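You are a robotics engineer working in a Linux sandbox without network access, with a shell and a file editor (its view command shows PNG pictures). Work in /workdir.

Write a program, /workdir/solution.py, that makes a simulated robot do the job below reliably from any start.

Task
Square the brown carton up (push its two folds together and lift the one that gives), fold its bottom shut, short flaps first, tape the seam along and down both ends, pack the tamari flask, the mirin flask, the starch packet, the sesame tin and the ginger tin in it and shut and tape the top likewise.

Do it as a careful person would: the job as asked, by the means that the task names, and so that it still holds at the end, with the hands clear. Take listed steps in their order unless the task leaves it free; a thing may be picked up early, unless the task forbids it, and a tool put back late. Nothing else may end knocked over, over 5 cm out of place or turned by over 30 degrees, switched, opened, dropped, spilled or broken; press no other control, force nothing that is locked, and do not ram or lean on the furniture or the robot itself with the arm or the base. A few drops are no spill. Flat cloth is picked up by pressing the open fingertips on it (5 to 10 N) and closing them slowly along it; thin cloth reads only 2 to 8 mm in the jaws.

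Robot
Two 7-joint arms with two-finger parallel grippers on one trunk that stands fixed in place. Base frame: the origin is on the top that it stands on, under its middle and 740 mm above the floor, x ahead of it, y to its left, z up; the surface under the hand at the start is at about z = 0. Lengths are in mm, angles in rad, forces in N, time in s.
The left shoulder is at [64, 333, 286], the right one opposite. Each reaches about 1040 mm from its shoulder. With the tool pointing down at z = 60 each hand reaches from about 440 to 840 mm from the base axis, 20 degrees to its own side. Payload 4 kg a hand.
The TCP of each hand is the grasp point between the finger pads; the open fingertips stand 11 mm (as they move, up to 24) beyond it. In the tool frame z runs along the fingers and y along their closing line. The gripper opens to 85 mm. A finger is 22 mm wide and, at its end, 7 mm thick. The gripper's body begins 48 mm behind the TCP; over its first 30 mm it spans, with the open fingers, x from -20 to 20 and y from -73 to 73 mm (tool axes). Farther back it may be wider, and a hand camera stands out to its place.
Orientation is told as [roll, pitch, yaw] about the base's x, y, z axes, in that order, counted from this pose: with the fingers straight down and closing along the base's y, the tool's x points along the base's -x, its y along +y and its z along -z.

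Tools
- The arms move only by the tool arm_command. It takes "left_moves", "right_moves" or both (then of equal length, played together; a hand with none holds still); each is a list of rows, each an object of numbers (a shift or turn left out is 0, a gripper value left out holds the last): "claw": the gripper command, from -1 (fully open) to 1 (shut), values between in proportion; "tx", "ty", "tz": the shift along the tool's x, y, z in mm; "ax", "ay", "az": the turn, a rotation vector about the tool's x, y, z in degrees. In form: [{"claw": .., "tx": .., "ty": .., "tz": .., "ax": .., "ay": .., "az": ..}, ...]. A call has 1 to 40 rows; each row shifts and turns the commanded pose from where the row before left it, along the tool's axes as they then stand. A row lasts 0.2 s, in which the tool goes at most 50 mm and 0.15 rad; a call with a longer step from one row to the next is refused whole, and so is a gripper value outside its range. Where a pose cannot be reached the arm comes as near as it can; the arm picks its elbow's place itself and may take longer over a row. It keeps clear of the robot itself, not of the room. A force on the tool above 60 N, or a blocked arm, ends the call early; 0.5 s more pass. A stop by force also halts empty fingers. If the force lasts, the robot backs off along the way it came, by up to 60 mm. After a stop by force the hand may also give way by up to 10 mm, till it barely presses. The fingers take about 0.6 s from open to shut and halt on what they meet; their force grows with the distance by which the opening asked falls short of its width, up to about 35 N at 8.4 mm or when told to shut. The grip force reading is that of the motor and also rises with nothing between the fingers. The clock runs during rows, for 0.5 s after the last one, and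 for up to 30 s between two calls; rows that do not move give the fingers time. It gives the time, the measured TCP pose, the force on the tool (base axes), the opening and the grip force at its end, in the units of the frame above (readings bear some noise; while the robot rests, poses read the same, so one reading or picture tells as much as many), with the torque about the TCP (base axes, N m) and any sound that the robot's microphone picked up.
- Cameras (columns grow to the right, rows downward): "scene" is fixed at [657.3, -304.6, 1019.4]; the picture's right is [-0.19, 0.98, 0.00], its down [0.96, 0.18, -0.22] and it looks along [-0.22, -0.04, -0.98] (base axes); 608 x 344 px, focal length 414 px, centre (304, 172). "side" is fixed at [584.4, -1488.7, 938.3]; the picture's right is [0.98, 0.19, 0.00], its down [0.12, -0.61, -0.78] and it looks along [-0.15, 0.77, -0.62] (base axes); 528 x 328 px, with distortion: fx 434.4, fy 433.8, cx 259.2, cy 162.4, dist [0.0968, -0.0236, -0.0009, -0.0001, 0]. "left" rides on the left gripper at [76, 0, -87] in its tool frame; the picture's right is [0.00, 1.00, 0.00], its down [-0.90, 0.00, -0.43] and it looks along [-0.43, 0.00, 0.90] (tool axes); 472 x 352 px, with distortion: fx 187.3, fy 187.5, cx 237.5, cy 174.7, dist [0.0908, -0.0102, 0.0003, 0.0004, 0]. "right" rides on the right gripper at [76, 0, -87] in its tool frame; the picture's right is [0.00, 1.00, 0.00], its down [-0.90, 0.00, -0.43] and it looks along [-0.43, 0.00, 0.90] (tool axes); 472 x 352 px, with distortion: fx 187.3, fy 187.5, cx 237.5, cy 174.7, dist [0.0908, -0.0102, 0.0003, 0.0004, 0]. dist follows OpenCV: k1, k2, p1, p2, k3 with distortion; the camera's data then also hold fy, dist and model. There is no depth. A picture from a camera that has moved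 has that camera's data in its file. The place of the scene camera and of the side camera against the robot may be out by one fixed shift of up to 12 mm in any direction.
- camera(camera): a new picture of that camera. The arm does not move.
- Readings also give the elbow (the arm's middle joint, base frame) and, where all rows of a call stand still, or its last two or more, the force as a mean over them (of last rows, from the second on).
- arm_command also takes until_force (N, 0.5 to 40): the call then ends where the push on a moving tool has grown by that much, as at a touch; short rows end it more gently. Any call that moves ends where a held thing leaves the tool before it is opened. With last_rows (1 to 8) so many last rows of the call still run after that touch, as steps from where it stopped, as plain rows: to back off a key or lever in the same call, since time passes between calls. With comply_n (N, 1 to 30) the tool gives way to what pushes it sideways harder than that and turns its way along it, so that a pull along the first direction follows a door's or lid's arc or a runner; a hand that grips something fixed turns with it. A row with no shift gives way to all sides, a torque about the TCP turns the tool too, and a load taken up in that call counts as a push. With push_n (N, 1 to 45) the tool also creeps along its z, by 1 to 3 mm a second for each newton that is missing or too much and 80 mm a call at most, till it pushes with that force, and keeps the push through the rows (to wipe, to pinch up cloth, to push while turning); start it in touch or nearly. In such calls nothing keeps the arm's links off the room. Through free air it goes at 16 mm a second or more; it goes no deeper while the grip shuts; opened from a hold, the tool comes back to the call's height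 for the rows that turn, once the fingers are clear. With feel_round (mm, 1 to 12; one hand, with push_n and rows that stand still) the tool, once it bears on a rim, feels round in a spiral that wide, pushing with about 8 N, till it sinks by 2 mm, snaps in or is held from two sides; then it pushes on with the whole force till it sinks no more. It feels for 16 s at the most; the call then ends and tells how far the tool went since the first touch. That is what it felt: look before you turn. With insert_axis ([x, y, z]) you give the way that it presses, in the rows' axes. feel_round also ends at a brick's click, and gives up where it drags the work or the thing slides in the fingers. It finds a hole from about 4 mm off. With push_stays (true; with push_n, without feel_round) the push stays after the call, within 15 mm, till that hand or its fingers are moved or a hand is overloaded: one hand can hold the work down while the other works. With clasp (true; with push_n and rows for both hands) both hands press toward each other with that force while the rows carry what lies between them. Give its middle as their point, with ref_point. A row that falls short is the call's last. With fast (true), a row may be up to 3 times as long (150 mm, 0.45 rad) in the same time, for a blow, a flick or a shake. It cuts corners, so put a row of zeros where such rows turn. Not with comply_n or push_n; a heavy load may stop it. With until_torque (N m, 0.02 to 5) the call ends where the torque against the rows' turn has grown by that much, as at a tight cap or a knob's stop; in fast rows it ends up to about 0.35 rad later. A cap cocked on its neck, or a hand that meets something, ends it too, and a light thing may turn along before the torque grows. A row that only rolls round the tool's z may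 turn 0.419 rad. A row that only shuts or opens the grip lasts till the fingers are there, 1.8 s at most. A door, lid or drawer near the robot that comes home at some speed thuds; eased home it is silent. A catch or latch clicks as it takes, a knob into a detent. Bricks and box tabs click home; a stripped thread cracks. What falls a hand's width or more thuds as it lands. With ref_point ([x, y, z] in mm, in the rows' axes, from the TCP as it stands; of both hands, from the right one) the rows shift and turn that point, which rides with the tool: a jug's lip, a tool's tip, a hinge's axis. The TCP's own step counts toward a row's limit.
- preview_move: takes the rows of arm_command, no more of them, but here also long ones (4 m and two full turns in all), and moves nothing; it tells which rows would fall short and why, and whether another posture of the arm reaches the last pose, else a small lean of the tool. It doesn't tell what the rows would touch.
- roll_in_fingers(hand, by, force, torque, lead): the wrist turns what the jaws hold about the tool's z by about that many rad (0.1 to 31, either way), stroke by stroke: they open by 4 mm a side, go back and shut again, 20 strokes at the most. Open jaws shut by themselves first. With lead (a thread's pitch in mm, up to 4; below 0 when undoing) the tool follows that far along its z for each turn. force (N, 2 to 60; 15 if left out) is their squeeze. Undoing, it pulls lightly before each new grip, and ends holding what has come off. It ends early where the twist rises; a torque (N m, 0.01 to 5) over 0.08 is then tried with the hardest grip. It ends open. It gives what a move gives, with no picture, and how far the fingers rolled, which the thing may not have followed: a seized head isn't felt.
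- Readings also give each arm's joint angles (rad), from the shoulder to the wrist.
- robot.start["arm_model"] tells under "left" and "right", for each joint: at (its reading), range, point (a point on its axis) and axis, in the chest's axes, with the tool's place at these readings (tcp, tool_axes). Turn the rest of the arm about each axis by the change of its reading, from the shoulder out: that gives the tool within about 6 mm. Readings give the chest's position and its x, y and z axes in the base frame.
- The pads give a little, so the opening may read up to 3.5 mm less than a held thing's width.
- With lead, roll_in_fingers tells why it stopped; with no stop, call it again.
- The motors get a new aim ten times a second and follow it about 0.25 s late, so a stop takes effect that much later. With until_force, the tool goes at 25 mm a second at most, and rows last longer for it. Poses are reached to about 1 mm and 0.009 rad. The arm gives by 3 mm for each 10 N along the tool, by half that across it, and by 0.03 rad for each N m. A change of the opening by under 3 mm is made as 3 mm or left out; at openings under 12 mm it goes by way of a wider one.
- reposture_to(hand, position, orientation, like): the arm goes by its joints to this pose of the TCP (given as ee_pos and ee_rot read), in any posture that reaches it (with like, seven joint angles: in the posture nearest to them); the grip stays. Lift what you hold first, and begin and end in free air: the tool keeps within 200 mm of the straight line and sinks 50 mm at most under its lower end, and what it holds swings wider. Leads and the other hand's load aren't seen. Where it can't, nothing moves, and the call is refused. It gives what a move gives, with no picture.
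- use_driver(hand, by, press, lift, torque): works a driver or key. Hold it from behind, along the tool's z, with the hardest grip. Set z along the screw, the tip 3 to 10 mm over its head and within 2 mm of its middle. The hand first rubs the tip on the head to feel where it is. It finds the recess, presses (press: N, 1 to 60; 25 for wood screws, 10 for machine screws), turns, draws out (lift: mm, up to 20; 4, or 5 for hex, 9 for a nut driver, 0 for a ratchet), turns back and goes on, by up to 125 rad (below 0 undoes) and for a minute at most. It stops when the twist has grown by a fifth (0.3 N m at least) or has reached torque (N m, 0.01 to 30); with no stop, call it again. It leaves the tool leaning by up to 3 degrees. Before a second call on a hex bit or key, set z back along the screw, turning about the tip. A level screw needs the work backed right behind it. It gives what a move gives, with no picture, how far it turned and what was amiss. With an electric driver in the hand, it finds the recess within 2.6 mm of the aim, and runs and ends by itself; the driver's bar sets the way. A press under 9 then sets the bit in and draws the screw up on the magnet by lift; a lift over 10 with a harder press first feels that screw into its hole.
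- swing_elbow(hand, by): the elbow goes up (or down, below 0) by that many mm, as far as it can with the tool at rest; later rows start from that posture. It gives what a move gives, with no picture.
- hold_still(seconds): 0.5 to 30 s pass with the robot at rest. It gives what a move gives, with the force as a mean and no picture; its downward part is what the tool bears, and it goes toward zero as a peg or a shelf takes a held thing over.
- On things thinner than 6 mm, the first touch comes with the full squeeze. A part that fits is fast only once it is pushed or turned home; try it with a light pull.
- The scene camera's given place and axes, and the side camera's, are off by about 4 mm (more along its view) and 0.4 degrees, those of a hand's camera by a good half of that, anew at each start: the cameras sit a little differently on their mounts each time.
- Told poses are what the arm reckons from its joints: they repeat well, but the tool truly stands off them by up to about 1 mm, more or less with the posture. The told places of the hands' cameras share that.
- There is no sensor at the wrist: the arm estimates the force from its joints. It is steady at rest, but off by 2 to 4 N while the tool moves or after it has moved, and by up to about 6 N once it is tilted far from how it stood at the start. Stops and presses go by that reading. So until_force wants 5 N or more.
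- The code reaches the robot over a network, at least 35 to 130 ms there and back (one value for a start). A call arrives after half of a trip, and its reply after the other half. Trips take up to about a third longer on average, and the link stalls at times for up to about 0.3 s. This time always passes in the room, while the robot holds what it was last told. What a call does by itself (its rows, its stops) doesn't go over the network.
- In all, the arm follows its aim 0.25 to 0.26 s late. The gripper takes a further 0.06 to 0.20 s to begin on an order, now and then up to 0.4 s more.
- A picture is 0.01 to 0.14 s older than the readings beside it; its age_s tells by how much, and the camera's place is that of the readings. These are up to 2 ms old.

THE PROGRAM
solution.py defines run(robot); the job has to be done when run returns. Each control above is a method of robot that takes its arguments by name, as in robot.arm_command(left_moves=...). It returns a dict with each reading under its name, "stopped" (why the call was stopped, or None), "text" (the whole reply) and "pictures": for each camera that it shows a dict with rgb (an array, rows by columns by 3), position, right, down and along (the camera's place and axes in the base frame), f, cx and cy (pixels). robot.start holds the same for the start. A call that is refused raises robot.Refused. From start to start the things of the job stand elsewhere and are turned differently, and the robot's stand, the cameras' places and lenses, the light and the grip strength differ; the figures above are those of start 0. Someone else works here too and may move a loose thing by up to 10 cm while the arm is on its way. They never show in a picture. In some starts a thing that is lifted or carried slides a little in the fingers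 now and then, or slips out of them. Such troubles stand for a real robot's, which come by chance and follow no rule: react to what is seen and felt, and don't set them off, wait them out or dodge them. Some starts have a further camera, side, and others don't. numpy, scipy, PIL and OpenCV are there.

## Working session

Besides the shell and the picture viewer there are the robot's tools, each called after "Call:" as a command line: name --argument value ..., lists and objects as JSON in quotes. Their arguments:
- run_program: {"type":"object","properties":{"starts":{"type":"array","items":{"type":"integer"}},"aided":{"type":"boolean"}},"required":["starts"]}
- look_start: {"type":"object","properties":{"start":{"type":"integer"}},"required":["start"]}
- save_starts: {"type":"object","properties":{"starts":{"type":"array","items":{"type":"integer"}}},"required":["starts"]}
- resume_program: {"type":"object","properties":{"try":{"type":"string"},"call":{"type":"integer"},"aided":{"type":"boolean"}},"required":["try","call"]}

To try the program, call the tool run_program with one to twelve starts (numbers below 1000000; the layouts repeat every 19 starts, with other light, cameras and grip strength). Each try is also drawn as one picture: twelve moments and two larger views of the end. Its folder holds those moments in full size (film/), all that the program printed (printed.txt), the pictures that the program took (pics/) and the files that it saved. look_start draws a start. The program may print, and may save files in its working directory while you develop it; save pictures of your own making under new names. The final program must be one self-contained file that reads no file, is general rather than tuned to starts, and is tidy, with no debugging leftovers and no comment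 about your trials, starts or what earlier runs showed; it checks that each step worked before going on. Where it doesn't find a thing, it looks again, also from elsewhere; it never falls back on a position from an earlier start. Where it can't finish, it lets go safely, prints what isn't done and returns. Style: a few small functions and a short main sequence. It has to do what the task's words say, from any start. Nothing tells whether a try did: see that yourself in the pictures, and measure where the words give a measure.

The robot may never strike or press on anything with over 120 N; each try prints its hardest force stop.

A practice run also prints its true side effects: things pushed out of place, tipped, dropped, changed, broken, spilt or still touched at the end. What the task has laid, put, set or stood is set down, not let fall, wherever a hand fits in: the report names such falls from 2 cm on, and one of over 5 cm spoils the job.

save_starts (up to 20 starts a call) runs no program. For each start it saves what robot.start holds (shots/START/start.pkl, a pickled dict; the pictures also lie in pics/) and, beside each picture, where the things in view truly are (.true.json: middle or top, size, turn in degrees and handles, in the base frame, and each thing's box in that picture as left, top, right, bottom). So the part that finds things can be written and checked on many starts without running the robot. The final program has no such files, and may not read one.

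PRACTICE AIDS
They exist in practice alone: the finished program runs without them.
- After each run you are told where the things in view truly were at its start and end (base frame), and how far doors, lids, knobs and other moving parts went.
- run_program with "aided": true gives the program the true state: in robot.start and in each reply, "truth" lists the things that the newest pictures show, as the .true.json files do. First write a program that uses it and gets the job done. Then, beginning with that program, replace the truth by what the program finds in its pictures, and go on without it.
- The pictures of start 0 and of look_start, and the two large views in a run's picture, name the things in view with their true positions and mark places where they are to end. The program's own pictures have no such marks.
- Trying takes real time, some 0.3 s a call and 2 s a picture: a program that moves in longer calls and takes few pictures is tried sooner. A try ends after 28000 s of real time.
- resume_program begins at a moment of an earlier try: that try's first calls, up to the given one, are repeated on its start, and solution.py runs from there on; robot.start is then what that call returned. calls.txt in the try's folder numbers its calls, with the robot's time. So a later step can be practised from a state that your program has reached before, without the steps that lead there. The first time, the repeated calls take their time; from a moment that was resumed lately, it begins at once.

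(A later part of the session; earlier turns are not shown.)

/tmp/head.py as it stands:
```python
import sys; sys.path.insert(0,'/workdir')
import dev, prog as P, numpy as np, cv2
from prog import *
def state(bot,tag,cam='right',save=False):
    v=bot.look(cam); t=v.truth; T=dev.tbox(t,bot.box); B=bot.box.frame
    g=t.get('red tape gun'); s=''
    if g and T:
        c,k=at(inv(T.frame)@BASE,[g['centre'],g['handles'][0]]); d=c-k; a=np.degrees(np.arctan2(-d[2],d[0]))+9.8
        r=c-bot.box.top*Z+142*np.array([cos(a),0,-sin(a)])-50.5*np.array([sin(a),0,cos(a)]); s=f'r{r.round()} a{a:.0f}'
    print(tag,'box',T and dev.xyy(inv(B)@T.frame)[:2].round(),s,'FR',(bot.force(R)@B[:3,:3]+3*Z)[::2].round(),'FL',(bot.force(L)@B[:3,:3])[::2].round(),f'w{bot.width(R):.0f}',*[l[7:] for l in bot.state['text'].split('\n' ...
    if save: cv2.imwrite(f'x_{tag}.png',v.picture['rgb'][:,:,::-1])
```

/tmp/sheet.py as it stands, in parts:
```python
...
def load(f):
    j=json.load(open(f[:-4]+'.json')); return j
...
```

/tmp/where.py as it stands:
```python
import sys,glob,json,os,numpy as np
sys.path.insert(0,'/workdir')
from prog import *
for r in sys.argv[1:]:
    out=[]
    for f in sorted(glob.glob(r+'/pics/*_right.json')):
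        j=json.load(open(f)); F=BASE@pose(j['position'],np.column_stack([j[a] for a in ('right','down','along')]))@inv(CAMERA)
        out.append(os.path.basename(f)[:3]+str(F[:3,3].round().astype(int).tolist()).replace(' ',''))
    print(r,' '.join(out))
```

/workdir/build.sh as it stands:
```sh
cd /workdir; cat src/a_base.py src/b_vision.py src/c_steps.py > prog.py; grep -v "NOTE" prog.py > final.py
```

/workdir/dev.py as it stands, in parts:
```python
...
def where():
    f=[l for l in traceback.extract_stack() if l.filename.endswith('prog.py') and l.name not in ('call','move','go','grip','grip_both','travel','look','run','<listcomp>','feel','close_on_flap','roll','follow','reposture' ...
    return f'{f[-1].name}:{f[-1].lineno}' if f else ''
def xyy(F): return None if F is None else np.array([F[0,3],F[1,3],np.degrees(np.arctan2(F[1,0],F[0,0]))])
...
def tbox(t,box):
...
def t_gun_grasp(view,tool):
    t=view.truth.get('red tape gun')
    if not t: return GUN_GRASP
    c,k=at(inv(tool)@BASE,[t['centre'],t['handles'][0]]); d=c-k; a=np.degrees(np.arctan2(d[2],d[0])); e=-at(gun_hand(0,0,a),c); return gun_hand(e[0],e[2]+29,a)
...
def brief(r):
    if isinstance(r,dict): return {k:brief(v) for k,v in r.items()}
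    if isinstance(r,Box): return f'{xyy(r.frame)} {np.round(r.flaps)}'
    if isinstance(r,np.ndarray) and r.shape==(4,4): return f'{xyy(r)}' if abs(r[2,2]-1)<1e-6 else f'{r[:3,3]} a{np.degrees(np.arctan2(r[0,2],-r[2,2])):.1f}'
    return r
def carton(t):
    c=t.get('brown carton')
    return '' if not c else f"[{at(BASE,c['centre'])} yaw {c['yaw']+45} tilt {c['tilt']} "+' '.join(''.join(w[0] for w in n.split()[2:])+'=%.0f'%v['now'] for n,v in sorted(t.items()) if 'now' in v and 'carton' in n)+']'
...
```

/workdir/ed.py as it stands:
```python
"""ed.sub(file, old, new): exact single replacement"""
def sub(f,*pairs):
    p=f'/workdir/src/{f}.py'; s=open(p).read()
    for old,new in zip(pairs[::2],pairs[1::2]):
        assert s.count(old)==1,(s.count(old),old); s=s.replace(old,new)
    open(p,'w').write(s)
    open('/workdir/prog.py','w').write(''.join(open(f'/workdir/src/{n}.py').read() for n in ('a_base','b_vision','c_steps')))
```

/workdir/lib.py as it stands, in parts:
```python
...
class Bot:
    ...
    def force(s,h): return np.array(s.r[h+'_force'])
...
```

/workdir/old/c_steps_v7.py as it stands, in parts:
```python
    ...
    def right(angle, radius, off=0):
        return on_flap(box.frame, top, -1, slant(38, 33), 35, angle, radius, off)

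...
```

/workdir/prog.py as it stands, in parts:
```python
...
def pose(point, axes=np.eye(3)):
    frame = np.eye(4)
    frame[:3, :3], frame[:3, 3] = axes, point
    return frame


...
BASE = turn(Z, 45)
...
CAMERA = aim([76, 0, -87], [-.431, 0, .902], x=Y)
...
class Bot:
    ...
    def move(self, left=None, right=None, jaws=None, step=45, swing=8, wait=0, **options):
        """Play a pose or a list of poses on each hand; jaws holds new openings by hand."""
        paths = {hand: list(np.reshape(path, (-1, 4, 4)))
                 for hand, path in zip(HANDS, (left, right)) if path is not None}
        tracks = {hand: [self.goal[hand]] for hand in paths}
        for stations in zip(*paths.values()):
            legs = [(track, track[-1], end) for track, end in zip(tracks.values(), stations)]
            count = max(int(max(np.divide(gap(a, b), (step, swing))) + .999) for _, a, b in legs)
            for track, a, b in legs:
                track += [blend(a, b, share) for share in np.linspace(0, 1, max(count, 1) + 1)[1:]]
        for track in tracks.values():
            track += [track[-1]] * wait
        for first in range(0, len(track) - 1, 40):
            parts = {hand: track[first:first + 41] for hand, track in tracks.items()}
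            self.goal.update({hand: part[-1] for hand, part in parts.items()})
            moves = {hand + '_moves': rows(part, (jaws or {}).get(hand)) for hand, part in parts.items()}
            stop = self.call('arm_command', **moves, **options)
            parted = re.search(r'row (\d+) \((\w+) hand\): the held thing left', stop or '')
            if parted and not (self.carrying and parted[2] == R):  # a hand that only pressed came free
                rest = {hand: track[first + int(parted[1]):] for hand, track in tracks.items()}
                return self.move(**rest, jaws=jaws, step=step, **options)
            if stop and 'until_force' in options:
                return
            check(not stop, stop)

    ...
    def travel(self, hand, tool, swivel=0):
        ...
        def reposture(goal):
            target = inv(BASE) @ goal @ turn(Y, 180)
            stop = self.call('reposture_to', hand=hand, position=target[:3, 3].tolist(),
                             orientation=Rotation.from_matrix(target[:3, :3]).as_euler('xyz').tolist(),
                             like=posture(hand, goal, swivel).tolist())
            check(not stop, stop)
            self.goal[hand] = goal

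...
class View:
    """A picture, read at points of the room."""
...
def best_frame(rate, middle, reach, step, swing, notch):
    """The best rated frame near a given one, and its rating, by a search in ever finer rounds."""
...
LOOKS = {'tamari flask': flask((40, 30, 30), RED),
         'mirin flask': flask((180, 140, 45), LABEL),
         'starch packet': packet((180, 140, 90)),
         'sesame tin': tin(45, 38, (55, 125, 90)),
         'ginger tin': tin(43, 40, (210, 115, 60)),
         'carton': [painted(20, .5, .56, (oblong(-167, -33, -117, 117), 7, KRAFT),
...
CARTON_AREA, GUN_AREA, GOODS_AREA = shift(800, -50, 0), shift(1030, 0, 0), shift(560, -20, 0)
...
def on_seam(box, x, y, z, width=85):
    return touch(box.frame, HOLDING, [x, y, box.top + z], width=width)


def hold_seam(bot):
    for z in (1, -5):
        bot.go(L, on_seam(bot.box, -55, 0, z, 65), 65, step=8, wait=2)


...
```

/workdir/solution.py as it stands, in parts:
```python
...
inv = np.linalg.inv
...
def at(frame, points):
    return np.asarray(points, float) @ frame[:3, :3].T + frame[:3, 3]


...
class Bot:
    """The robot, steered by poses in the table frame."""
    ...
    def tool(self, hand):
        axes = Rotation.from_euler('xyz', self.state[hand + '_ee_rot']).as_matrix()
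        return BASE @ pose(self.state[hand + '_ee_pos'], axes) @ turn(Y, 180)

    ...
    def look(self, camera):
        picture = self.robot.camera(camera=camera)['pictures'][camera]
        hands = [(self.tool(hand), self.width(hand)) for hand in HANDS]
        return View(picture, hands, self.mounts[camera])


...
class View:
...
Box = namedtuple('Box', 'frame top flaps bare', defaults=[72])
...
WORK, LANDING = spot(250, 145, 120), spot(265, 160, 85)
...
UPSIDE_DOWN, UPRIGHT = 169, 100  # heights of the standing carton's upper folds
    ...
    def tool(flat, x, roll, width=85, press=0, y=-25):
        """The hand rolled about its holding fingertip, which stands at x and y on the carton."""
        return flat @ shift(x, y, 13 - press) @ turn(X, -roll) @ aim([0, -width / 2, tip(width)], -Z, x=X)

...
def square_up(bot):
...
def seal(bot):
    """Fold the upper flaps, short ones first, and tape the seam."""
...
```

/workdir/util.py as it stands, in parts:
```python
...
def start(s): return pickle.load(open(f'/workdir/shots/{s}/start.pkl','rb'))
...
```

View /workdir/v/a.png

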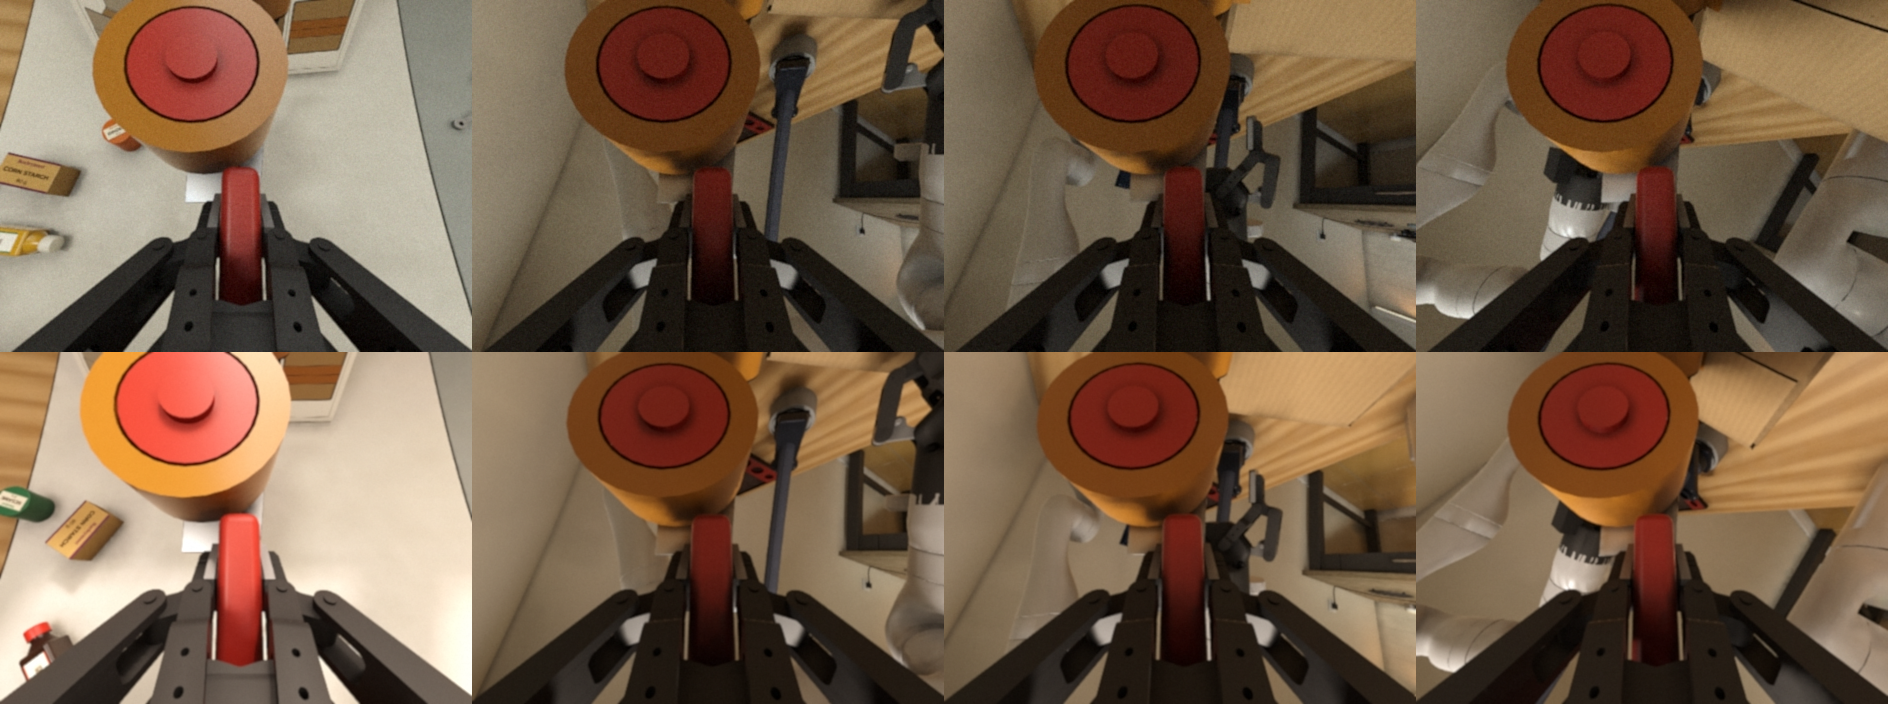

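```bash
cd /workdir; cat > /tmp/t1.py <<'E'
def main(robot):
    bot=Bot(robot)
    P.square_up(bot)
    go=Bot.go
    def go2(s,hand,path,*a,**k):
        go(s,hand,path,*a,**k)
        w=dev.where()
        if w.startswith('run_tape'): state(s,w)
    Bot.go=go2
    P.seal(bot)
def run(robot): dev.go(robot,main)
E
cat /tmp/head.py /tmp/t1.py > solution.py; grep -n "run_tape\|gun_grasp\|locate_box" runs/091_start392/log.txt | head -30 | cut -c1-170
```

```text
73:   #75 find_box:673 locate_box q0.60 [248.1 142.6 120.2] [ -4   0   0 -28] err [-1.   1.5  0.2] [-4. -0.  1. -1.] [[186.7 107.5 119. ] yaw -60.0 tilt 90 bbf=-27 bw=90 
84:   #87 find_box:673 locate_box q0.58 [248.6 141.5 119. ] [ 74  74   0 -28] err [-2.2  1.7 -1. ] [ 1.  3.  1. -1.] [[185.3 108.9 119. ] yaw -60.0 tilt 90 bbf=-27 bw=92 
99:   #103 find_box:673 locate_box q0.52 [247.8 137.9 120.6] [90 90 90 90] err [-2.2 -2.4  0.6] [ 0.  0. -0. -0.] [[181.7 103.9 119. ] yaw -60.0 tilt 90 bbf=90 btf=2 bw=9
135:   #140 gun_grasp:1029 locate_held_gun q0.65 [-54.9 -17.   29. ] a38.1 [-54.5 -17.   25.6] a40.2
136:#141 356s run_tape:1067 R[182. 243. 428.] e1 F[-0.8 -1.  -4.1] w22.0 
137:   #142 gun_grasp:1029 locate_held_gun q0.84 [-55.5 -17.   26.1] a43.2 [-56.1 -17.   28. ] a42.6
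138:#143 358s run_tape:1069 R[178. 251. 323.] e1 F[-0.4 -0.4 -2.2] w22.0 
139:#144 361s run_tape:1070 R[190. 231. 324.] e2 F[-3.4  4.9 -5.3] w22.0 heard: rip 
140:#145 366s run_tape:1071 R[216. 188. 375.] e2 F[-3.8  4.   0.3] w22.3 heard: rip, rip 
141:#146 368s run_tape:1072 L[135. 115. 250.] e3 F[-0.6 -0.5 -0.7] w85.2 
142:   #147 gun_grasp:1029 locate_held_gun q0.67 [-56.3 -17.   28.4] a42.4 [-55.6 -17.   27.6] a43.0
143:#148 372s run_tape:1074 R[300.  49. 350.] e1 F[-0.7 -0.7 -3.3] w22.0 
144:   #149 gun_grasp:1029 locate_held_gun q0.73 [-56.4 -17.   28.3] a41.6 [-56.  -17.   27.5] a42.4
145:#150 377s run_tape:1076 R[372. -73. 294.] e1 F[-1.1 -0.6 -3. ] w22.0 
146:#151 380s run_tape:1077 L[222. 173. 173.] e3 F[-1.6  1.4  1.5] w85.2 
147:#152 382s run_tape:1078 R[ 393. -110.  294.] e0 F[-1.8 -0.6 -4. ] w22.0 
148:#153 384s run_tape:1080 R[ 383. -104.  283.] e1 F[-0.6 -1.4 -4.1] w22.0 heard: snap 
149:#154 386s run_tape:1082 R[378. -96. 283.] e0 F[-0.3 -1.4 -4.2] w22.0 
150:#155 388s run_tape:1083 R[371. -83. 251.] e0 F[-1.6  0.8 -0.6] w22.0 
151:#156 392s run_tape:1085 R[336. -25. 304.] e1 F[-0.3  0.4 -5.7] w22.0 
152:#157 395s run_tape:1086 R[379. -98. 402.] e2 F[-0.3 -1.  -4.3] w22.0 
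153:#158 396s run_tape:1088 L[187. 153. 330.] e2 F[ 0.3  1.4 -0.9] w85.2 
156:   #161 gun_grasp:1029 locate_held_gun q0.71 [-56.1 -17.   29.2] a41.3 [-55.7 -17.   27.2] a42.5
165:   #170 find_box:673 locate_box q0.16 None None [[ 330.2 -132.2  119. ] yaw -51.0 tilt 90 bbf=90 btf=1 bw=90 fbf=90 ftf=1 lbf=90 ltf=-1 lw=90]
170:   #176 find_box:673 locate_box q0.15 None None [[ 330.2 -132.2  119. ] yaw -51.0 tilt 90 bbf=90 btf=1 bw=90 fbf=90 lbf=90 ltf=-1 lw=90]
175:   #182 find_box:673 locate_box q0.12 None None [[ 330.2 -132.2  119. ] yaw -51.0 tilt 90 bbf=90 btf=1 bw=90 fbf=90 ftf=1 lbf=90 ltf=-1 lw=90]
180:   #188 find_box:673 locate_box q0.15 None None [[ 330.2 -132.2  119. ] yaw -51.0 tilt 90 bbf=90 btf=1 bw=90 fbf=90 lbf=90 ltf=-1 lw=90]
```

Call:
run_program --starts '[434]' --aided true

```text
start 434: the program ran to its end; ended at 426 s after 175 calls; force stops 0; side effects: none; picture: runs/110_start434/film.png
truly, at the start (base frame, mm): brown carton middle [438.0, -588.0, 2.0], turned -59.0 degrees; tamari flask middle [179.0, -423.0, 17.0], turned 146.0 degrees; brown carton inside top [402.0, -610.0, 74.0], turned -59.0 degrees; mirin flask middle [292.0, -426.0, 17.0], turned -53.0 degrees; starch packet middle [363.0, -367.0, 18.0], turned -59.0 degrees; sesame tin middle [287.0, -304.0, 19.0], turned -45.0 degrees; ginger tin middle [490.0, -398.0, 20.0], turned -13.0 degrees; brown carton left top flap middle [490.0, -521.0, 8.0], turned to 0.0 degrees (shut 90.0, open 0.0); brown carton left wall middle [422.0, -563.0, 8.0], turned to 2.0 degrees (shut 90.0, open 0.0); brown carton front top flap middle [509.0, -545.0, 2.0], turned to 0.0 degrees (shut 90.0, open 0.0); brown carton left bottom flap middle [354.0, -604.0, 8.0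], turned to 0.0 degrees (shut 90.0, open 0.0); brown carton front bottom flap middle [366.0, -632.0, 2.0], turned to 0.0 degrees (shut 90.0, open 0.0); brown carton back top flap middle [582.0, -664.0, 11.0], turned to 0.0 degrees (shut 90.0, open 0.0); brown carton back wall middle [511.0, -708.0, 11.0], turned to 178.0 degrees (shut 90.0, open 0.0); carton leaflet middle [762.0, -354.0, 133.0], turned -41.0 degrees; brown carton back bottom flap middle [439.0, -751.0, 11.0], turned to 0.0 degrees (shut 90.0, open 0.0)
truly, at the end (base frame, mm): brown carton middle [203.0, -59.0, 119.0], turned -105.0 degrees; tamari flask middle [179.0, -423.0, 17.0], turned 146.0 degrees; brown carton inside top [272.0, -78.0, 161.0], turned -105.0 degrees; mirin flask middle [292.0, -426.0, 17.0], turned -53.0 degrees; starch packet middle [363.0, -367.0, 18.0], turned -59.0 degrees; sesame tin middle [287.0, -304.0, 19.0], turned -45.0 degrees; ginger tin middle [490.0, -398.0, 20.0], turned -13.0 degrees; brown carton right bottom flap middle [255.0, -142.0, 163.0], turned to 90.0 degrees (shut 90.0, open 0.0); brown carton right wall middle [246.0, -176.0, 119.0], turned to 89.6 degrees (shut 90.0, open 0.0); brown carton back bottom flap middle [307.0, -88.0, 167.0], turned to 90.3 degrees (shut 90.0, open 0.0); brown carton front bottom flap middle [238.0, -68.0, 167.0], turned to 90.3 degrees (shut 90.0, open 0.0); brown carton back wall middle [342.0, -97.0, 119.0], turned to 90.4 degrees (shut 90.0, open 0.0); brown carton left bottom flap middle [290.0, -14.0, 163.0], turned to 90.0 degrees (shut 90.0, open 0.0); brown carton right top flap middle [246.0, -176.0, 39.0], turned to 1.0 degrees (shut 90.0, open 0.0); brown carton left wall middle [299.0, 20.0, 119.0],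 turned to 89.6 degrees (shut 90.0, open 0.0); brown carton back top flap middle [341.0, -97.0, 35.0], turned to 0.9 degrees (shut 90.0, open 0.0)
truly, parts that move: brown carton left top flap turns from 90 (shut) to 0 (open) degrees: 0 at the start, -1.1 to 0 on the way, -0.9 at the end; brown carton left wall turns from 90 (shut) to 0 (open) degrees: 2 at the start, 2 to 134.1 on the way, 89.6 at the end; brown carton front top flap turns from 90 (shut) to 0 (open) degrees: 0 at the start, 0 to 5.7 on the way, 1.6 at the end; brown carton left bottom flap turns from 90 (shut) to 0 (open) degrees: 0 at the start, 0 to 131.4 on the way, 90 at the end; brown carton front bottom flap turns from 90 (shut) to 0 (open) degrees: 0 at the start, -2.7 to 90.4 on the way, 90.3 at the end; brown carton back top flap turns from 90 (shut) to 0 (open) degrees: 0 at the start, -4.2 to 1.1 on the way, 0.9 at the end; brown carton back wall turns from 90 (shut) to 0 (open) degrees: 178 at the start, 45.8 to 178 on the way, 90.4 at the end; brown carton back bottom flap turns from 90 (shut) to 0 (open) degrees: 0 at the start, -60 to 90.3 on the way, 90.3 at the end
run_tape:1165 box [-2.  1.] r[128.   0.  59.] a79 FR [-3.  3.] FL [1. 8.] w22
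run_tape:1167 box [-2.  1.] r[130.   1. -47.] a81 FR [-2.  2.] FL [1. 8.] w22
run_tape:1168 box [-3.  0.] r[117.   2. -46.] a79 FR [3. 4.] FL [-1.  8.] w22 rip
run_tape:1169 box [-3.  0.] r[72.  1. 10.] a77 FR [ 2. 19.] FL [-1.  8.] w22 rip, rip, rip
run_tape:1170 box [-3.  1.] r[72.  0. 10.] a77 FR [ 1. 19.] FL [-2. -1.] w22
run_tape:1172 box [-3.  1.] r[ 4. -1. 12.] a50 FR [ 0. 15.] FL [-2. -1.] w23 rip, rip
run_tape:1174 box [-3.  1.] r[-77.  -1.  12.] a26 FR [-1. 12.] FL [-2. -1.] w23 rip, rip, rip
run_tape:1175 box [-3.  0.] r[-77.  -0.  12.] a26 FR [-1. 12.] FL [ 2. 14.] w23
run_tape:1176 box [-3.  0.] r[-129.   -2.   -4.] a30 FR [0. 1.] FL [ 2. 15.] w22 rip
run_tape:1178 box [-3.  0.] r[-120.    4.  -15.] a30 FR [-3.  2.] FL [ 2. 15.] w22
run_tape:1180 box [-3.  0.] r[-114.    3.  -15.] a30 FR [-5.  3.] FL [ 2. 15.] w22 rip
run_tape:1181 box [-3.  0.] r[-115.    3.  -48.] a31 FR [-6.  4.] FL [ 2. 15.] w22 rip
run_tape:1183 box [-3.  0.] r[-119.    3.  -48.] a54 FR [-8.  4.] FL [ 2. 15.] w22 snap
run_tape:1184 box [-3.  0.] r[-167.    3.   62.] a49 FR [-1.  1.] FL [ 2. 15.] w22
run_tape:1186 box [-3.  2.] r[-167.    1.   60.] a50 FR [-1.  1.] FL [-1. -0.] w22
done
```

```bash
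cd /workdir; cat > /tmp/t1.py <<'E'
def main(robot):
    bot=Bot(robot); bot.box=Box(WORK,UPSIDE_DOWN,(90,)*4)
    print('FR',bot.force(R).round(1),'FL',bot.force(L).round(1),[l for l in robot.start['text'].split('\n') if l.startswith(('heard','stop'))])
    t={}
    for c in ('scene','left','right'): t.update(bot.look(c).truth)
    T=dev.tbox(t,bot.box); print('box',dev.xyy(T.frame),T.flaps,dev.carton(t))
    print('L',at(inv(T.frame),bot.tool(L)[:3,3])-169*Z,'R',at(inv(T.frame),bot.tool(R)[:3,3])-169*Z)
    bot.box=T; state(bot,'x'); print(dev.brief(dev.t_gun_grasp(bot.look(R),bot.tool(R))))
def run(robot): dev.RUN.append('110_start434'); dev.go(robot,main)
E
cat /tmp/head.py /tmp/t1.py > solution.py; grep -A12 "locate_box.*90 90 90 90" runs/110_start434/log.txt | head -1 | cut -c1-200;  grep  "held_gun\|run_tape" runs/110_start434/log.txt | head -9 | cut -c1-200; grep -h "run_tape" runs/110_start434/log.txt | wc -l
```

```text
   #125 gun_grasp:1127 locate_held_gun q0.70 [-55.7 -17.   25.9] a39.0 [-56.3 -17.   25.5] a38.7
#127 345s run_tape:1165 R[182. 246. 429.] e1 F[ 1.7 -2.1  0.3] w22.0 
   #129 gun_grasp:1127 locate_held_gun q0.76 [-55.2 -17.   24.7] a39.4 [-55.7 -17.   25.1] a39.4
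#130 348s run_tape:1167 R[178. 253. 323.] e1 F[ 1.8 -1.3 -0.6] w22.0 
#132 351s run_tape:1168 R[189. 233. 324.] e2 F[-0.6  2.7  1. ] w22.0 heard: rip 
#134 356s run_tape:1169 R[214. 189. 380.] e7 F[ 1.3  2.9 15.7] w22.0 heard: rip, rip, rip 
#136 358s run_tape:1170 L[134. 120. 252.] e1 F[ 0.4 -2.2 -0.7] w85.1 
   #138 gun_grasp:1127 locate_held_gun q0.60 [-55.9 -17.   26.1] a38.8 [-55.8 -17.   25.7] a38.8
#139 362s run_tape:1172 R[295.  52. 353.] e4 F[-0.6 -0.3 12.4] w22.8 heard: rip, rip 
15
```

Call:
resume_program --try "109_start434" --call 131 --aided true

```text
start 434: the program ran to its end; ended at 345 s after 5 calls; force stops 0; side effects: carton back bottom is still touched; carton front bottom is still touched; tape gun is still touched; picture: runs/111_start434/film.png
truly, at the start (base frame, mm): brown carton middle [438.0, -588.0, 2.0], turned -59.0 degrees; tamari flask middle [179.0, -423.0, 17.0], turned 146.0 degrees; brown carton inside top [402.0, -610.0, 74.0], turned -59.0 degrees; mirin flask middle [292.0, -426.0, 17.0], turned -53.0 degrees; starch packet middle [363.0, -367.0, 18.0], turned -59.0 degrees; sesame tin middle [287.0, -304.0, 19.0], turned -45.0 degrees; ginger tin middle [490.0, -398.0, 20.0], turned -13.0 degrees; brown carton left top flap middle [490.0, -521.0, 8.0], turned to 0.0 degrees (shut 90.0, open 0.0); brown carton left wall middle [422.0, -563.0, 8.0], turned to 2.0 degrees (shut 90.0, open 0.0); brown carton front top flap middle [509.0, -545.0, 2.0], turned to 0.0 degrees (shut 90.0, open 0.0); brown carton left bottom flap middle [354.0, -604.0, 8.0], turned to 0.0 degrees (shut 90.0, open 0.0); brown carton front bottom flap middle [366.0, -632.0, 2.0], turned to 0.0 degrees (shut 90.0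, open 0.0); brown carton back top flap middle [582.0, -664.0, 11.0], turned to 0.0 degrees (shut 90.0, open 0.0); brown carton back wall middle [511.0, -708.0, 11.0], turned to 178.0 degrees (shut 90.0, open 0.0); carton leaflet middle [762.0, -354.0, 133.0], turned -41.0 degrees; brown carton back bottom flap middle [439.0, -751.0, 11.0], turned to 0.0 degrees (shut 90.0, open 0.0)
truly, at the end (base frame, mm): brown carton middle [201.0, -58.0, 119.0], turned -103.0 degrees; tamari flask middle [179.0, -423.0, 17.0], turned 146.0 degrees; brown carton inside top [271.0, -74.0, 161.0], turned -103.0 degrees; mirin flask middle [292.0, -426.0, 17.0], turned -53.0 degrees; starch packet middle [363.0, -367.0, 18.0], turned -59.0 degrees; sesame tin middle [287.0, -304.0, 19.0], turned -45.0 degrees; ginger tin middle [490.0, -398.0, 20.0], turned -13.0 degrees; brown carton right bottom flap middle [257.0, -142.0, 163.0], turned to 89.6 degrees (shut 90.0, open 0.0); brown carton back bottom flap middle [305.0, -88.0, 169.0], turned to 86.9 degrees (shut 90.0, open 0.0); brown carton front bottom flap middle [236.0, -66.0, 169.0], turned to 86.7 degrees (shut 90.0, open 0.0); red tape gun middle [303.0, 59.0, 272.0], turned 73.0 degrees; brown carton right wall middle [248.0, -176.0, 119.0], turned to 87.2 degrees (shut 90.0, open 0.0); brown carton back wall middle [339.0, -96.0, 119.0], turned to 92.8 degrees (shut 90.0, open 0.0); brown carton left bottom flap middle [283.0, -12.0, 164.0], turned to 89.6 degrees (shut 90.0, open 0.0); brown carton right top flap middle [248.0, -176.0, 39.0], turned to 1.0 degrees (shut 90.0, open 0.0); brown carton left wall middle [293.0, 22.0, 119.0], turned to 87.3 degrees (shut 90.0, open 0.0)
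truly, parts that move: brown carton left top flap turns from 90 (shut) to 0 (open) degrees: 0 at the start, -1.1 to 0 on the way, -1 at the end; brown carton left wall turns from 90 (shut) to 0 (open) degrees: 2 at the start, 2 to 135 on the way, 87.3 at the end; brown carton front top flap turns from 90 (shut) to 0 (open) degrees: 0 at the start, 0 to 5.1 on the way, 0.8 at the end; brown carton left bottom flap turns from 90 (shut) to 0 (open) degrees: 0 at the start, -0.1 to 130.2 on the way, 89.6 at the end; brown carton front bottom flap turns from 90 (shut) to 0 (open) degrees: 0 at the start, -3.1 to 91 on the way, 86.7 at the end; brown carton back top flap turns from 90 (shut) to 0 (open) degrees: 0 at the start, -6.1 to 1.8 on the way, 1.8 at the end; brown carton back wall turns from 90 (shut) to 0 (open) degrees: 178 at the start, 45 to 178 on the way, 92.8 at the end; brown carton back bottom flap turns from 90 (shut) to 0 (open) degrees: 0 at the start, -60.3 to 90.3 on the way, 86.9 at the end
FR [-2.1  2.4 -1.9] FL [-0.1 -2.8  4. ] ['heard: rip']
box [244.  139.3 122. ] (89.6, 89.6, 86.7, 86.9) [[183.1 101.1 119. ] yaw -58.0 tilt 90 bbf=87 bw=93 fbf=87 lbf=90 lw=87 rbf=90 rtf=1 rw=87]
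L [-60.   -1.5  22.8] R [109.7   3.3 153.6]
x box [0. 0.] r[115.  -1. -46.] a79 FR [3. 1.] FL [-2.  4.] w22 rip
[-54.5 -17.   25.6] a39.3
done
```

Call:
resume_program --try "109_start434" --call 132 --aided true

```text
start 434: the program ran to its end; ended at 351 s after 5 calls; force stops 0; side effects: carton back bottom is still touched; carton front bottom is still touched; tape gun is still touched; picture: runs/112_start434/film.png
truly, at the start (base frame, mm): brown carton middle [438.0, -588.0, 2.0], turned -59.0 degrees; tamari flask middle [179.0, -423.0, 17.0], turned 146.0 degrees; brown carton inside top [402.0, -610.0, 74.0], turned -59.0 degrees; mirin flask middle [292.0, -426.0, 17.0], turned -53.0 degrees; starch packet middle [363.0, -367.0, 18.0], turned -59.0 degrees; sesame tin middle [287.0, -304.0, 19.0], turned -45.0 degrees; ginger tin middle [490.0, -398.0, 20.0], turned -13.0 degrees; brown carton left top flap middle [490.0, -521.0, 8.0], turned to 0.0 degrees (shut 90.0, open 0.0); brown carton left wall middle [422.0, -563.0, 8.0], turned to 2.0 degrees (shut 90.0, open 0.0); brown carton front top flap middle [509.0, -545.0, 2.0], turned to 0.0 degrees (shut 90.0, open 0.0); brown carton left bottom flap middle [354.0, -604.0, 8.0], turned to 0.0 degrees (shut 90.0, open 0.0); brown carton front bottom flap middle [366.0, -632.0, 2.0], turned to 0.0 degrees (shut 90.0, open 0.0); brown carton back top flap middle [582.0, -664.0, 11.0], turned to 0.0 degrees (shut 90.0, open 0.0); brown carton back wall middle [511.0, -708.0, 11.0], turned to 178.0 degrees (shut 90.0, open 0.0); carton leaflet middle [762.0, -354.0, 133.0], turned -41.0 degrees; brown carton back bottom flap middle [439.0, -751.0, 11.0], turned to 0.0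 degrees (shut 90.0, open 0.0)
truly, at the end (base frame, mm): brown carton middle [194.0, -95.0, 119.0], turned -102.0 degrees; tamari flask middle [179.0, -423.0, 17.0], turned 146.0 degrees; brown carton inside top [264.0, -110.0, 161.0], turned -102.0 degrees; mirin flask middle [292.0, -426.0, 17.0], turned -53.0 degrees; starch packet middle [363.0, -367.0, 18.0], turned -59.0 degrees; sesame tin middle [287.0, -304.0, 19.0], turned -45.0 degrees; ginger tin middle [490.0, -398.0, 20.0], turned -13.0 degrees; brown carton back bottom flap middle [299.0, -118.0, 167.0], turned to 89.8 degrees (shut 90.0, open 0.0); brown carton front bottom flap middle [228.0, -102.0, 167.0], turned to 90.0 degrees (shut 90.0, open 0.0); brown carton right bottom flap middle [250.0, -175.0, 163.0], turned to 89.7 degrees (shut 90.0, open 0.0); red tape gun middle [290.0, 13.0, 324.0], turned 72.0 degrees; brown carton left bottom flap middle [277.0, -45.0, 163.0], turned to 89.7 degrees (shut 90.0, open 0.0); brown carton back wall middle [334.0, -125.0, 119.0], turned to 90.3 degrees (shut 90.0, open 0.0); brown carton right wall middle [243.0, -209.0, 119.0], turned to 89.7 degrees (shut 90.0, open 0.0); brown carton right top flap middle [243.0, -209.0, 39.0], turned to 1.0 degrees (shut 90.0, open 0.0); brown carton back top flap middle [333.0, -125.0, 35.0], turned to 1.4 degrees (shut 90.0, open 0.0)
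truly, parts that move: brown carton left top flap turns from 90 (shut) to 0 (open) degrees: 0 at the start, 0 to 0 on the way, 0 at the end; brown carton left wall turns from 90 (shut) to 0 (open) degrees: 2 at the start, 2 to 89.7 on the way, 89.7 at the end; brown carton front top flap turns from 90 (shut) to 0 (open) degrees: 0 at the start, 0 to 0 on the way, 0 at the end; brown carton left bottom flap turns from 90 (shut) to 0 (open) degrees: 0 at the start, 0 to 89.7 on the way, 89.7 at the end; brown carton front bottom flap turns from 90 (shut) to 0 (open) degrees: 0 at the start, 0 to 90 on the way, 90 at the end; brown carton back top flap turns from 90 (shut) to 0 (open) degrees: 0 at the start, 0 to 1.4 on the way, 1.4 at the end; brown carton back wall turns from 90 (shut) to 0 (open) degrees: 178 at the start, 90.3 to 178 on the way, 90.3 at the end; brown carton back bottom flap turns from 90 (shut) to 0 (open) degrees: 0 at the start, 0 to 89.8 on the way, 89.8 at the end
FR [0.6 1.8 4.9] FL [ 0.2 -2.1  0.7] ['heard: rip, rip']
box [264.5 108.9 123. ] (89.7, 89.7, 90.0, 89.8) [[204.4  70.  119. ] yaw -57.0 tilt 90 bbf=90 btf=1 bw=90 fbf=90 lbf=90 lw=90 rbf=90 rtf=1 rw=90]
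L [-22.    0.5  20.4] R [ 96.5   5.  204.8]
x box [-0.  0.] r[111.   0.   5.] a76 FR [1. 8.] FL [-2.  1.] w22 rip, rip
[-54.7 -17.   25.8] a39.4
done
```

```bash
cd /workdir; sed -n '86,106p' runs/109_start434/calls.txt | sed 's/arm_command/a/;s/reposture_to/r/;s/camera/C/;s/ s / /' | tr '\n' ';'; echo; grep "fold_long_flaps\|hold_seam\|seal:" runs/110_start434/log.txt | cut -c1-150; python /tmp/where.py runs/109_start433 | cut -c1150-1900
```

```text
86 226.9 C;87 227.0 C;88 229.7 a;89 239.1 r;90 240.3 a;91 252.0 r;92 254.0 a;93 260.8 a;94 263.0 a;95 265.2 a;96 270.1 a;97 272.5 a;98 274.2 a;99 275.3 a;100 276.7 a;101 278.1 a;102 288.5 r;103 288.6 C;104 289.0 C;105 290.3 a;106 299.8 r;
#88 234s fold_long_flaps:998 L[178. 254. 369.] e0 F[ 0.6 -1.2  0. ] w0.0 R[341. 101. 369.] e1 F[-0.2  1.1  2. ] w84.7 
#89 243s fold_long_flaps:999 L[175.  74. 292.] e0 F[-0.4 -1.5 -0.7] w0.0 
#90 245s fold_long_flaps:1000 L[168.  71. 252.] e1 F[-0.6 -1.  -0.5] w0.0 
#91 256s fold_long_flaps:1002 R[284. 165. 281.] e0 F[-0.6 -0.1 -0.4] w84.7 
#92 258s fold_long_flaps:1003 R[286. 167. 156.] e6 F[ 2.4 -0.4 14.7] w85.1 
#93 265s fold_long_flaps:1005 L[229. 104. 195.] e5 F[ 1.6 -0.9  6.5] w0.0 
#94 267s fold_long_flaps:1007 R[284. 165. 281.] e1 F[-0.3  0.3  1.8] w84.7 
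#95 270s fold_long_flaps:1008 R[369. 241. 269.] e1 F[-0.   0.3  1.7] w0.0 
#96 275s fold_long_flaps:1010 R[266. 184. 194.] e4 F[ 0.6  3.1 13.4] w0.0 
#97 277s hold_seam:987 L[273.  92. 191.] e1 F[-3.7 -0.7  1.8] w66.1 
#98 279s hold_seam:987 L[273.  91. 188.] e5 F[-5.1 -0.1  8.5] w66.5 
#99 281s fold_long_flaps:1012 R[285. 194. 304.] e1 F[ 1.2 -0.2  3.6] w0.0 
#126 341s seal:1199 L[274.  92. 189.] e5 F[-2.3 -0.6  8.4] w66.1 
#173 426s seal:1203 R[317.  40. 260.] e0 F[ 0.3 -1.1  2.4] w84.7 
   #175 seal:1204 is_taped q0.18 [12. 17. 18.] True [[185.3 101.8 119. ] yaw -60.0 tilt 90 bbf=90 btf=1 bw=90 fbf=90 lbf=90 lw=90 rbf=90 rtf=1 rw=90]
[925,-122,358] 503[906,-57,287] 505[908,0,361] 507[915,-151,298] 509[463,-142,362] 511[605,-62,367] 513[704,-173,362] 515[845,-93,367] 517[926,-122,357] 519[906,-57,287] 521[908,-1,361] 523[916,-151,299] 526[463,-142,363] 528[605,-62,366] 530[453,-17,370] 532[578,-187,360] 534[703,-172,362] 536[845,-92,367] 539[463,-143,363] 541[605,-62,366] 543[453,-18,370] 545[578,-187,360] 548[925,-122,358] 550[906,-58,288] 552[908,-2,361] 554[915,-149,298] 556[464,-142,363] 558[605,-62,366] 560[703,-172,363] 562[845,-92,366] 564[925,-122,358] 566[906,-57,287] 568[908,-1,360] 570[915,-150,298] 573[463,-142,363] 575[605,-62,366] 577[453,-18,370] 579[579,-187,359] 582[703,-172,362] 584[845,-92,366] 586[463,-143,363] 588[605,-62,366] 590[453,-17,370] 592[578
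```

```bash
cd /workdir; cat > e_tmp.py <<'E'
from ed import sub
sub('c_steps','''def hold_seam(bot):
    for z in (1, -5):
        bot.go(L, on_seam(bot.box, -55, 0, z, 65), 65, step=8, wait=2)
''','''def hold_seam(bot, box, heights=(1, -5)):
    for z in heights:
        bot.go(L, on_seam(box, -55, 0, z, 65), 65, step=8, wait=2)
''','''    hold_seam(bot)
    bot.go(R, right(90, 27, 110))''','''    hold_seam(bot, box)
    bot.go(R, right(90, 27, 110))''','''step=8)
    hold_seam(bot)
''','''step=8)
    hold_seam(bot, bot.box)
''','''    pressing = bot.goal[L]
''','''    held = bot.box
''','''    bot.go(L, pressing)  # any stop of the other hand lets this one go slack
''','''    hold_seam(bot, held, [-6])  # any stop of the other hand lets this one go slack
''')
E
python e_tmp.py; sh build.sh; python - <<'E'
import cv2,numpy as np,json,glob,time
import prog as P
from prog import *
r='runs/109_start433/pics/'
def V(n):
    j=json.load(open(r+n+'_right.json')); j['rgb']=cv2.imread(r+n+'_right.png')[:,:,::-1].copy()
    for k in ('position','right','down','along'): j[k]=np.array(j[k])
    F=BASE@pose(j['position'],np.column_stack([j[a] for a in ('right','down','along')]))@inv(CAMERA)
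    return View(j,[(F,85)])
for pair in (('526','528'),('530','532')):
    views=[V(n) for n in pair]
    for name in ('tape gun','overturned gun'):
        t=time.time(); look=LOOKS[name][0]
        f,q=best_frame(partial(likeness,views,look),GOODS_AREA,340,20,180,20); print(pair,name,f[:2,3].round(),np.degrees(np.arctan2(f[1,0],f[0,0])).round(),round(q,2),round(time.time()-t,1))
cv2.imwrite('v/a.png',np.hstack([cv2.imread(r+n+'_right.png') for n in ('526','528','530')]))
print(at(BASE,[399,-81,27]))
E
```

```text
('526', '528') tape gun [ 532. -264.] -179.0 0.34 1.2
('526', '528') overturned gun [ 568. -206.] -7.0 0.46 1.2
('530', '532') tape gun [424.  57.] -64.0 0.36 1.2
('530', '532') overturned gun [396. 146.] -63.0 0.47 1.2
[339.41125497 224.85995642  27.        ]
```

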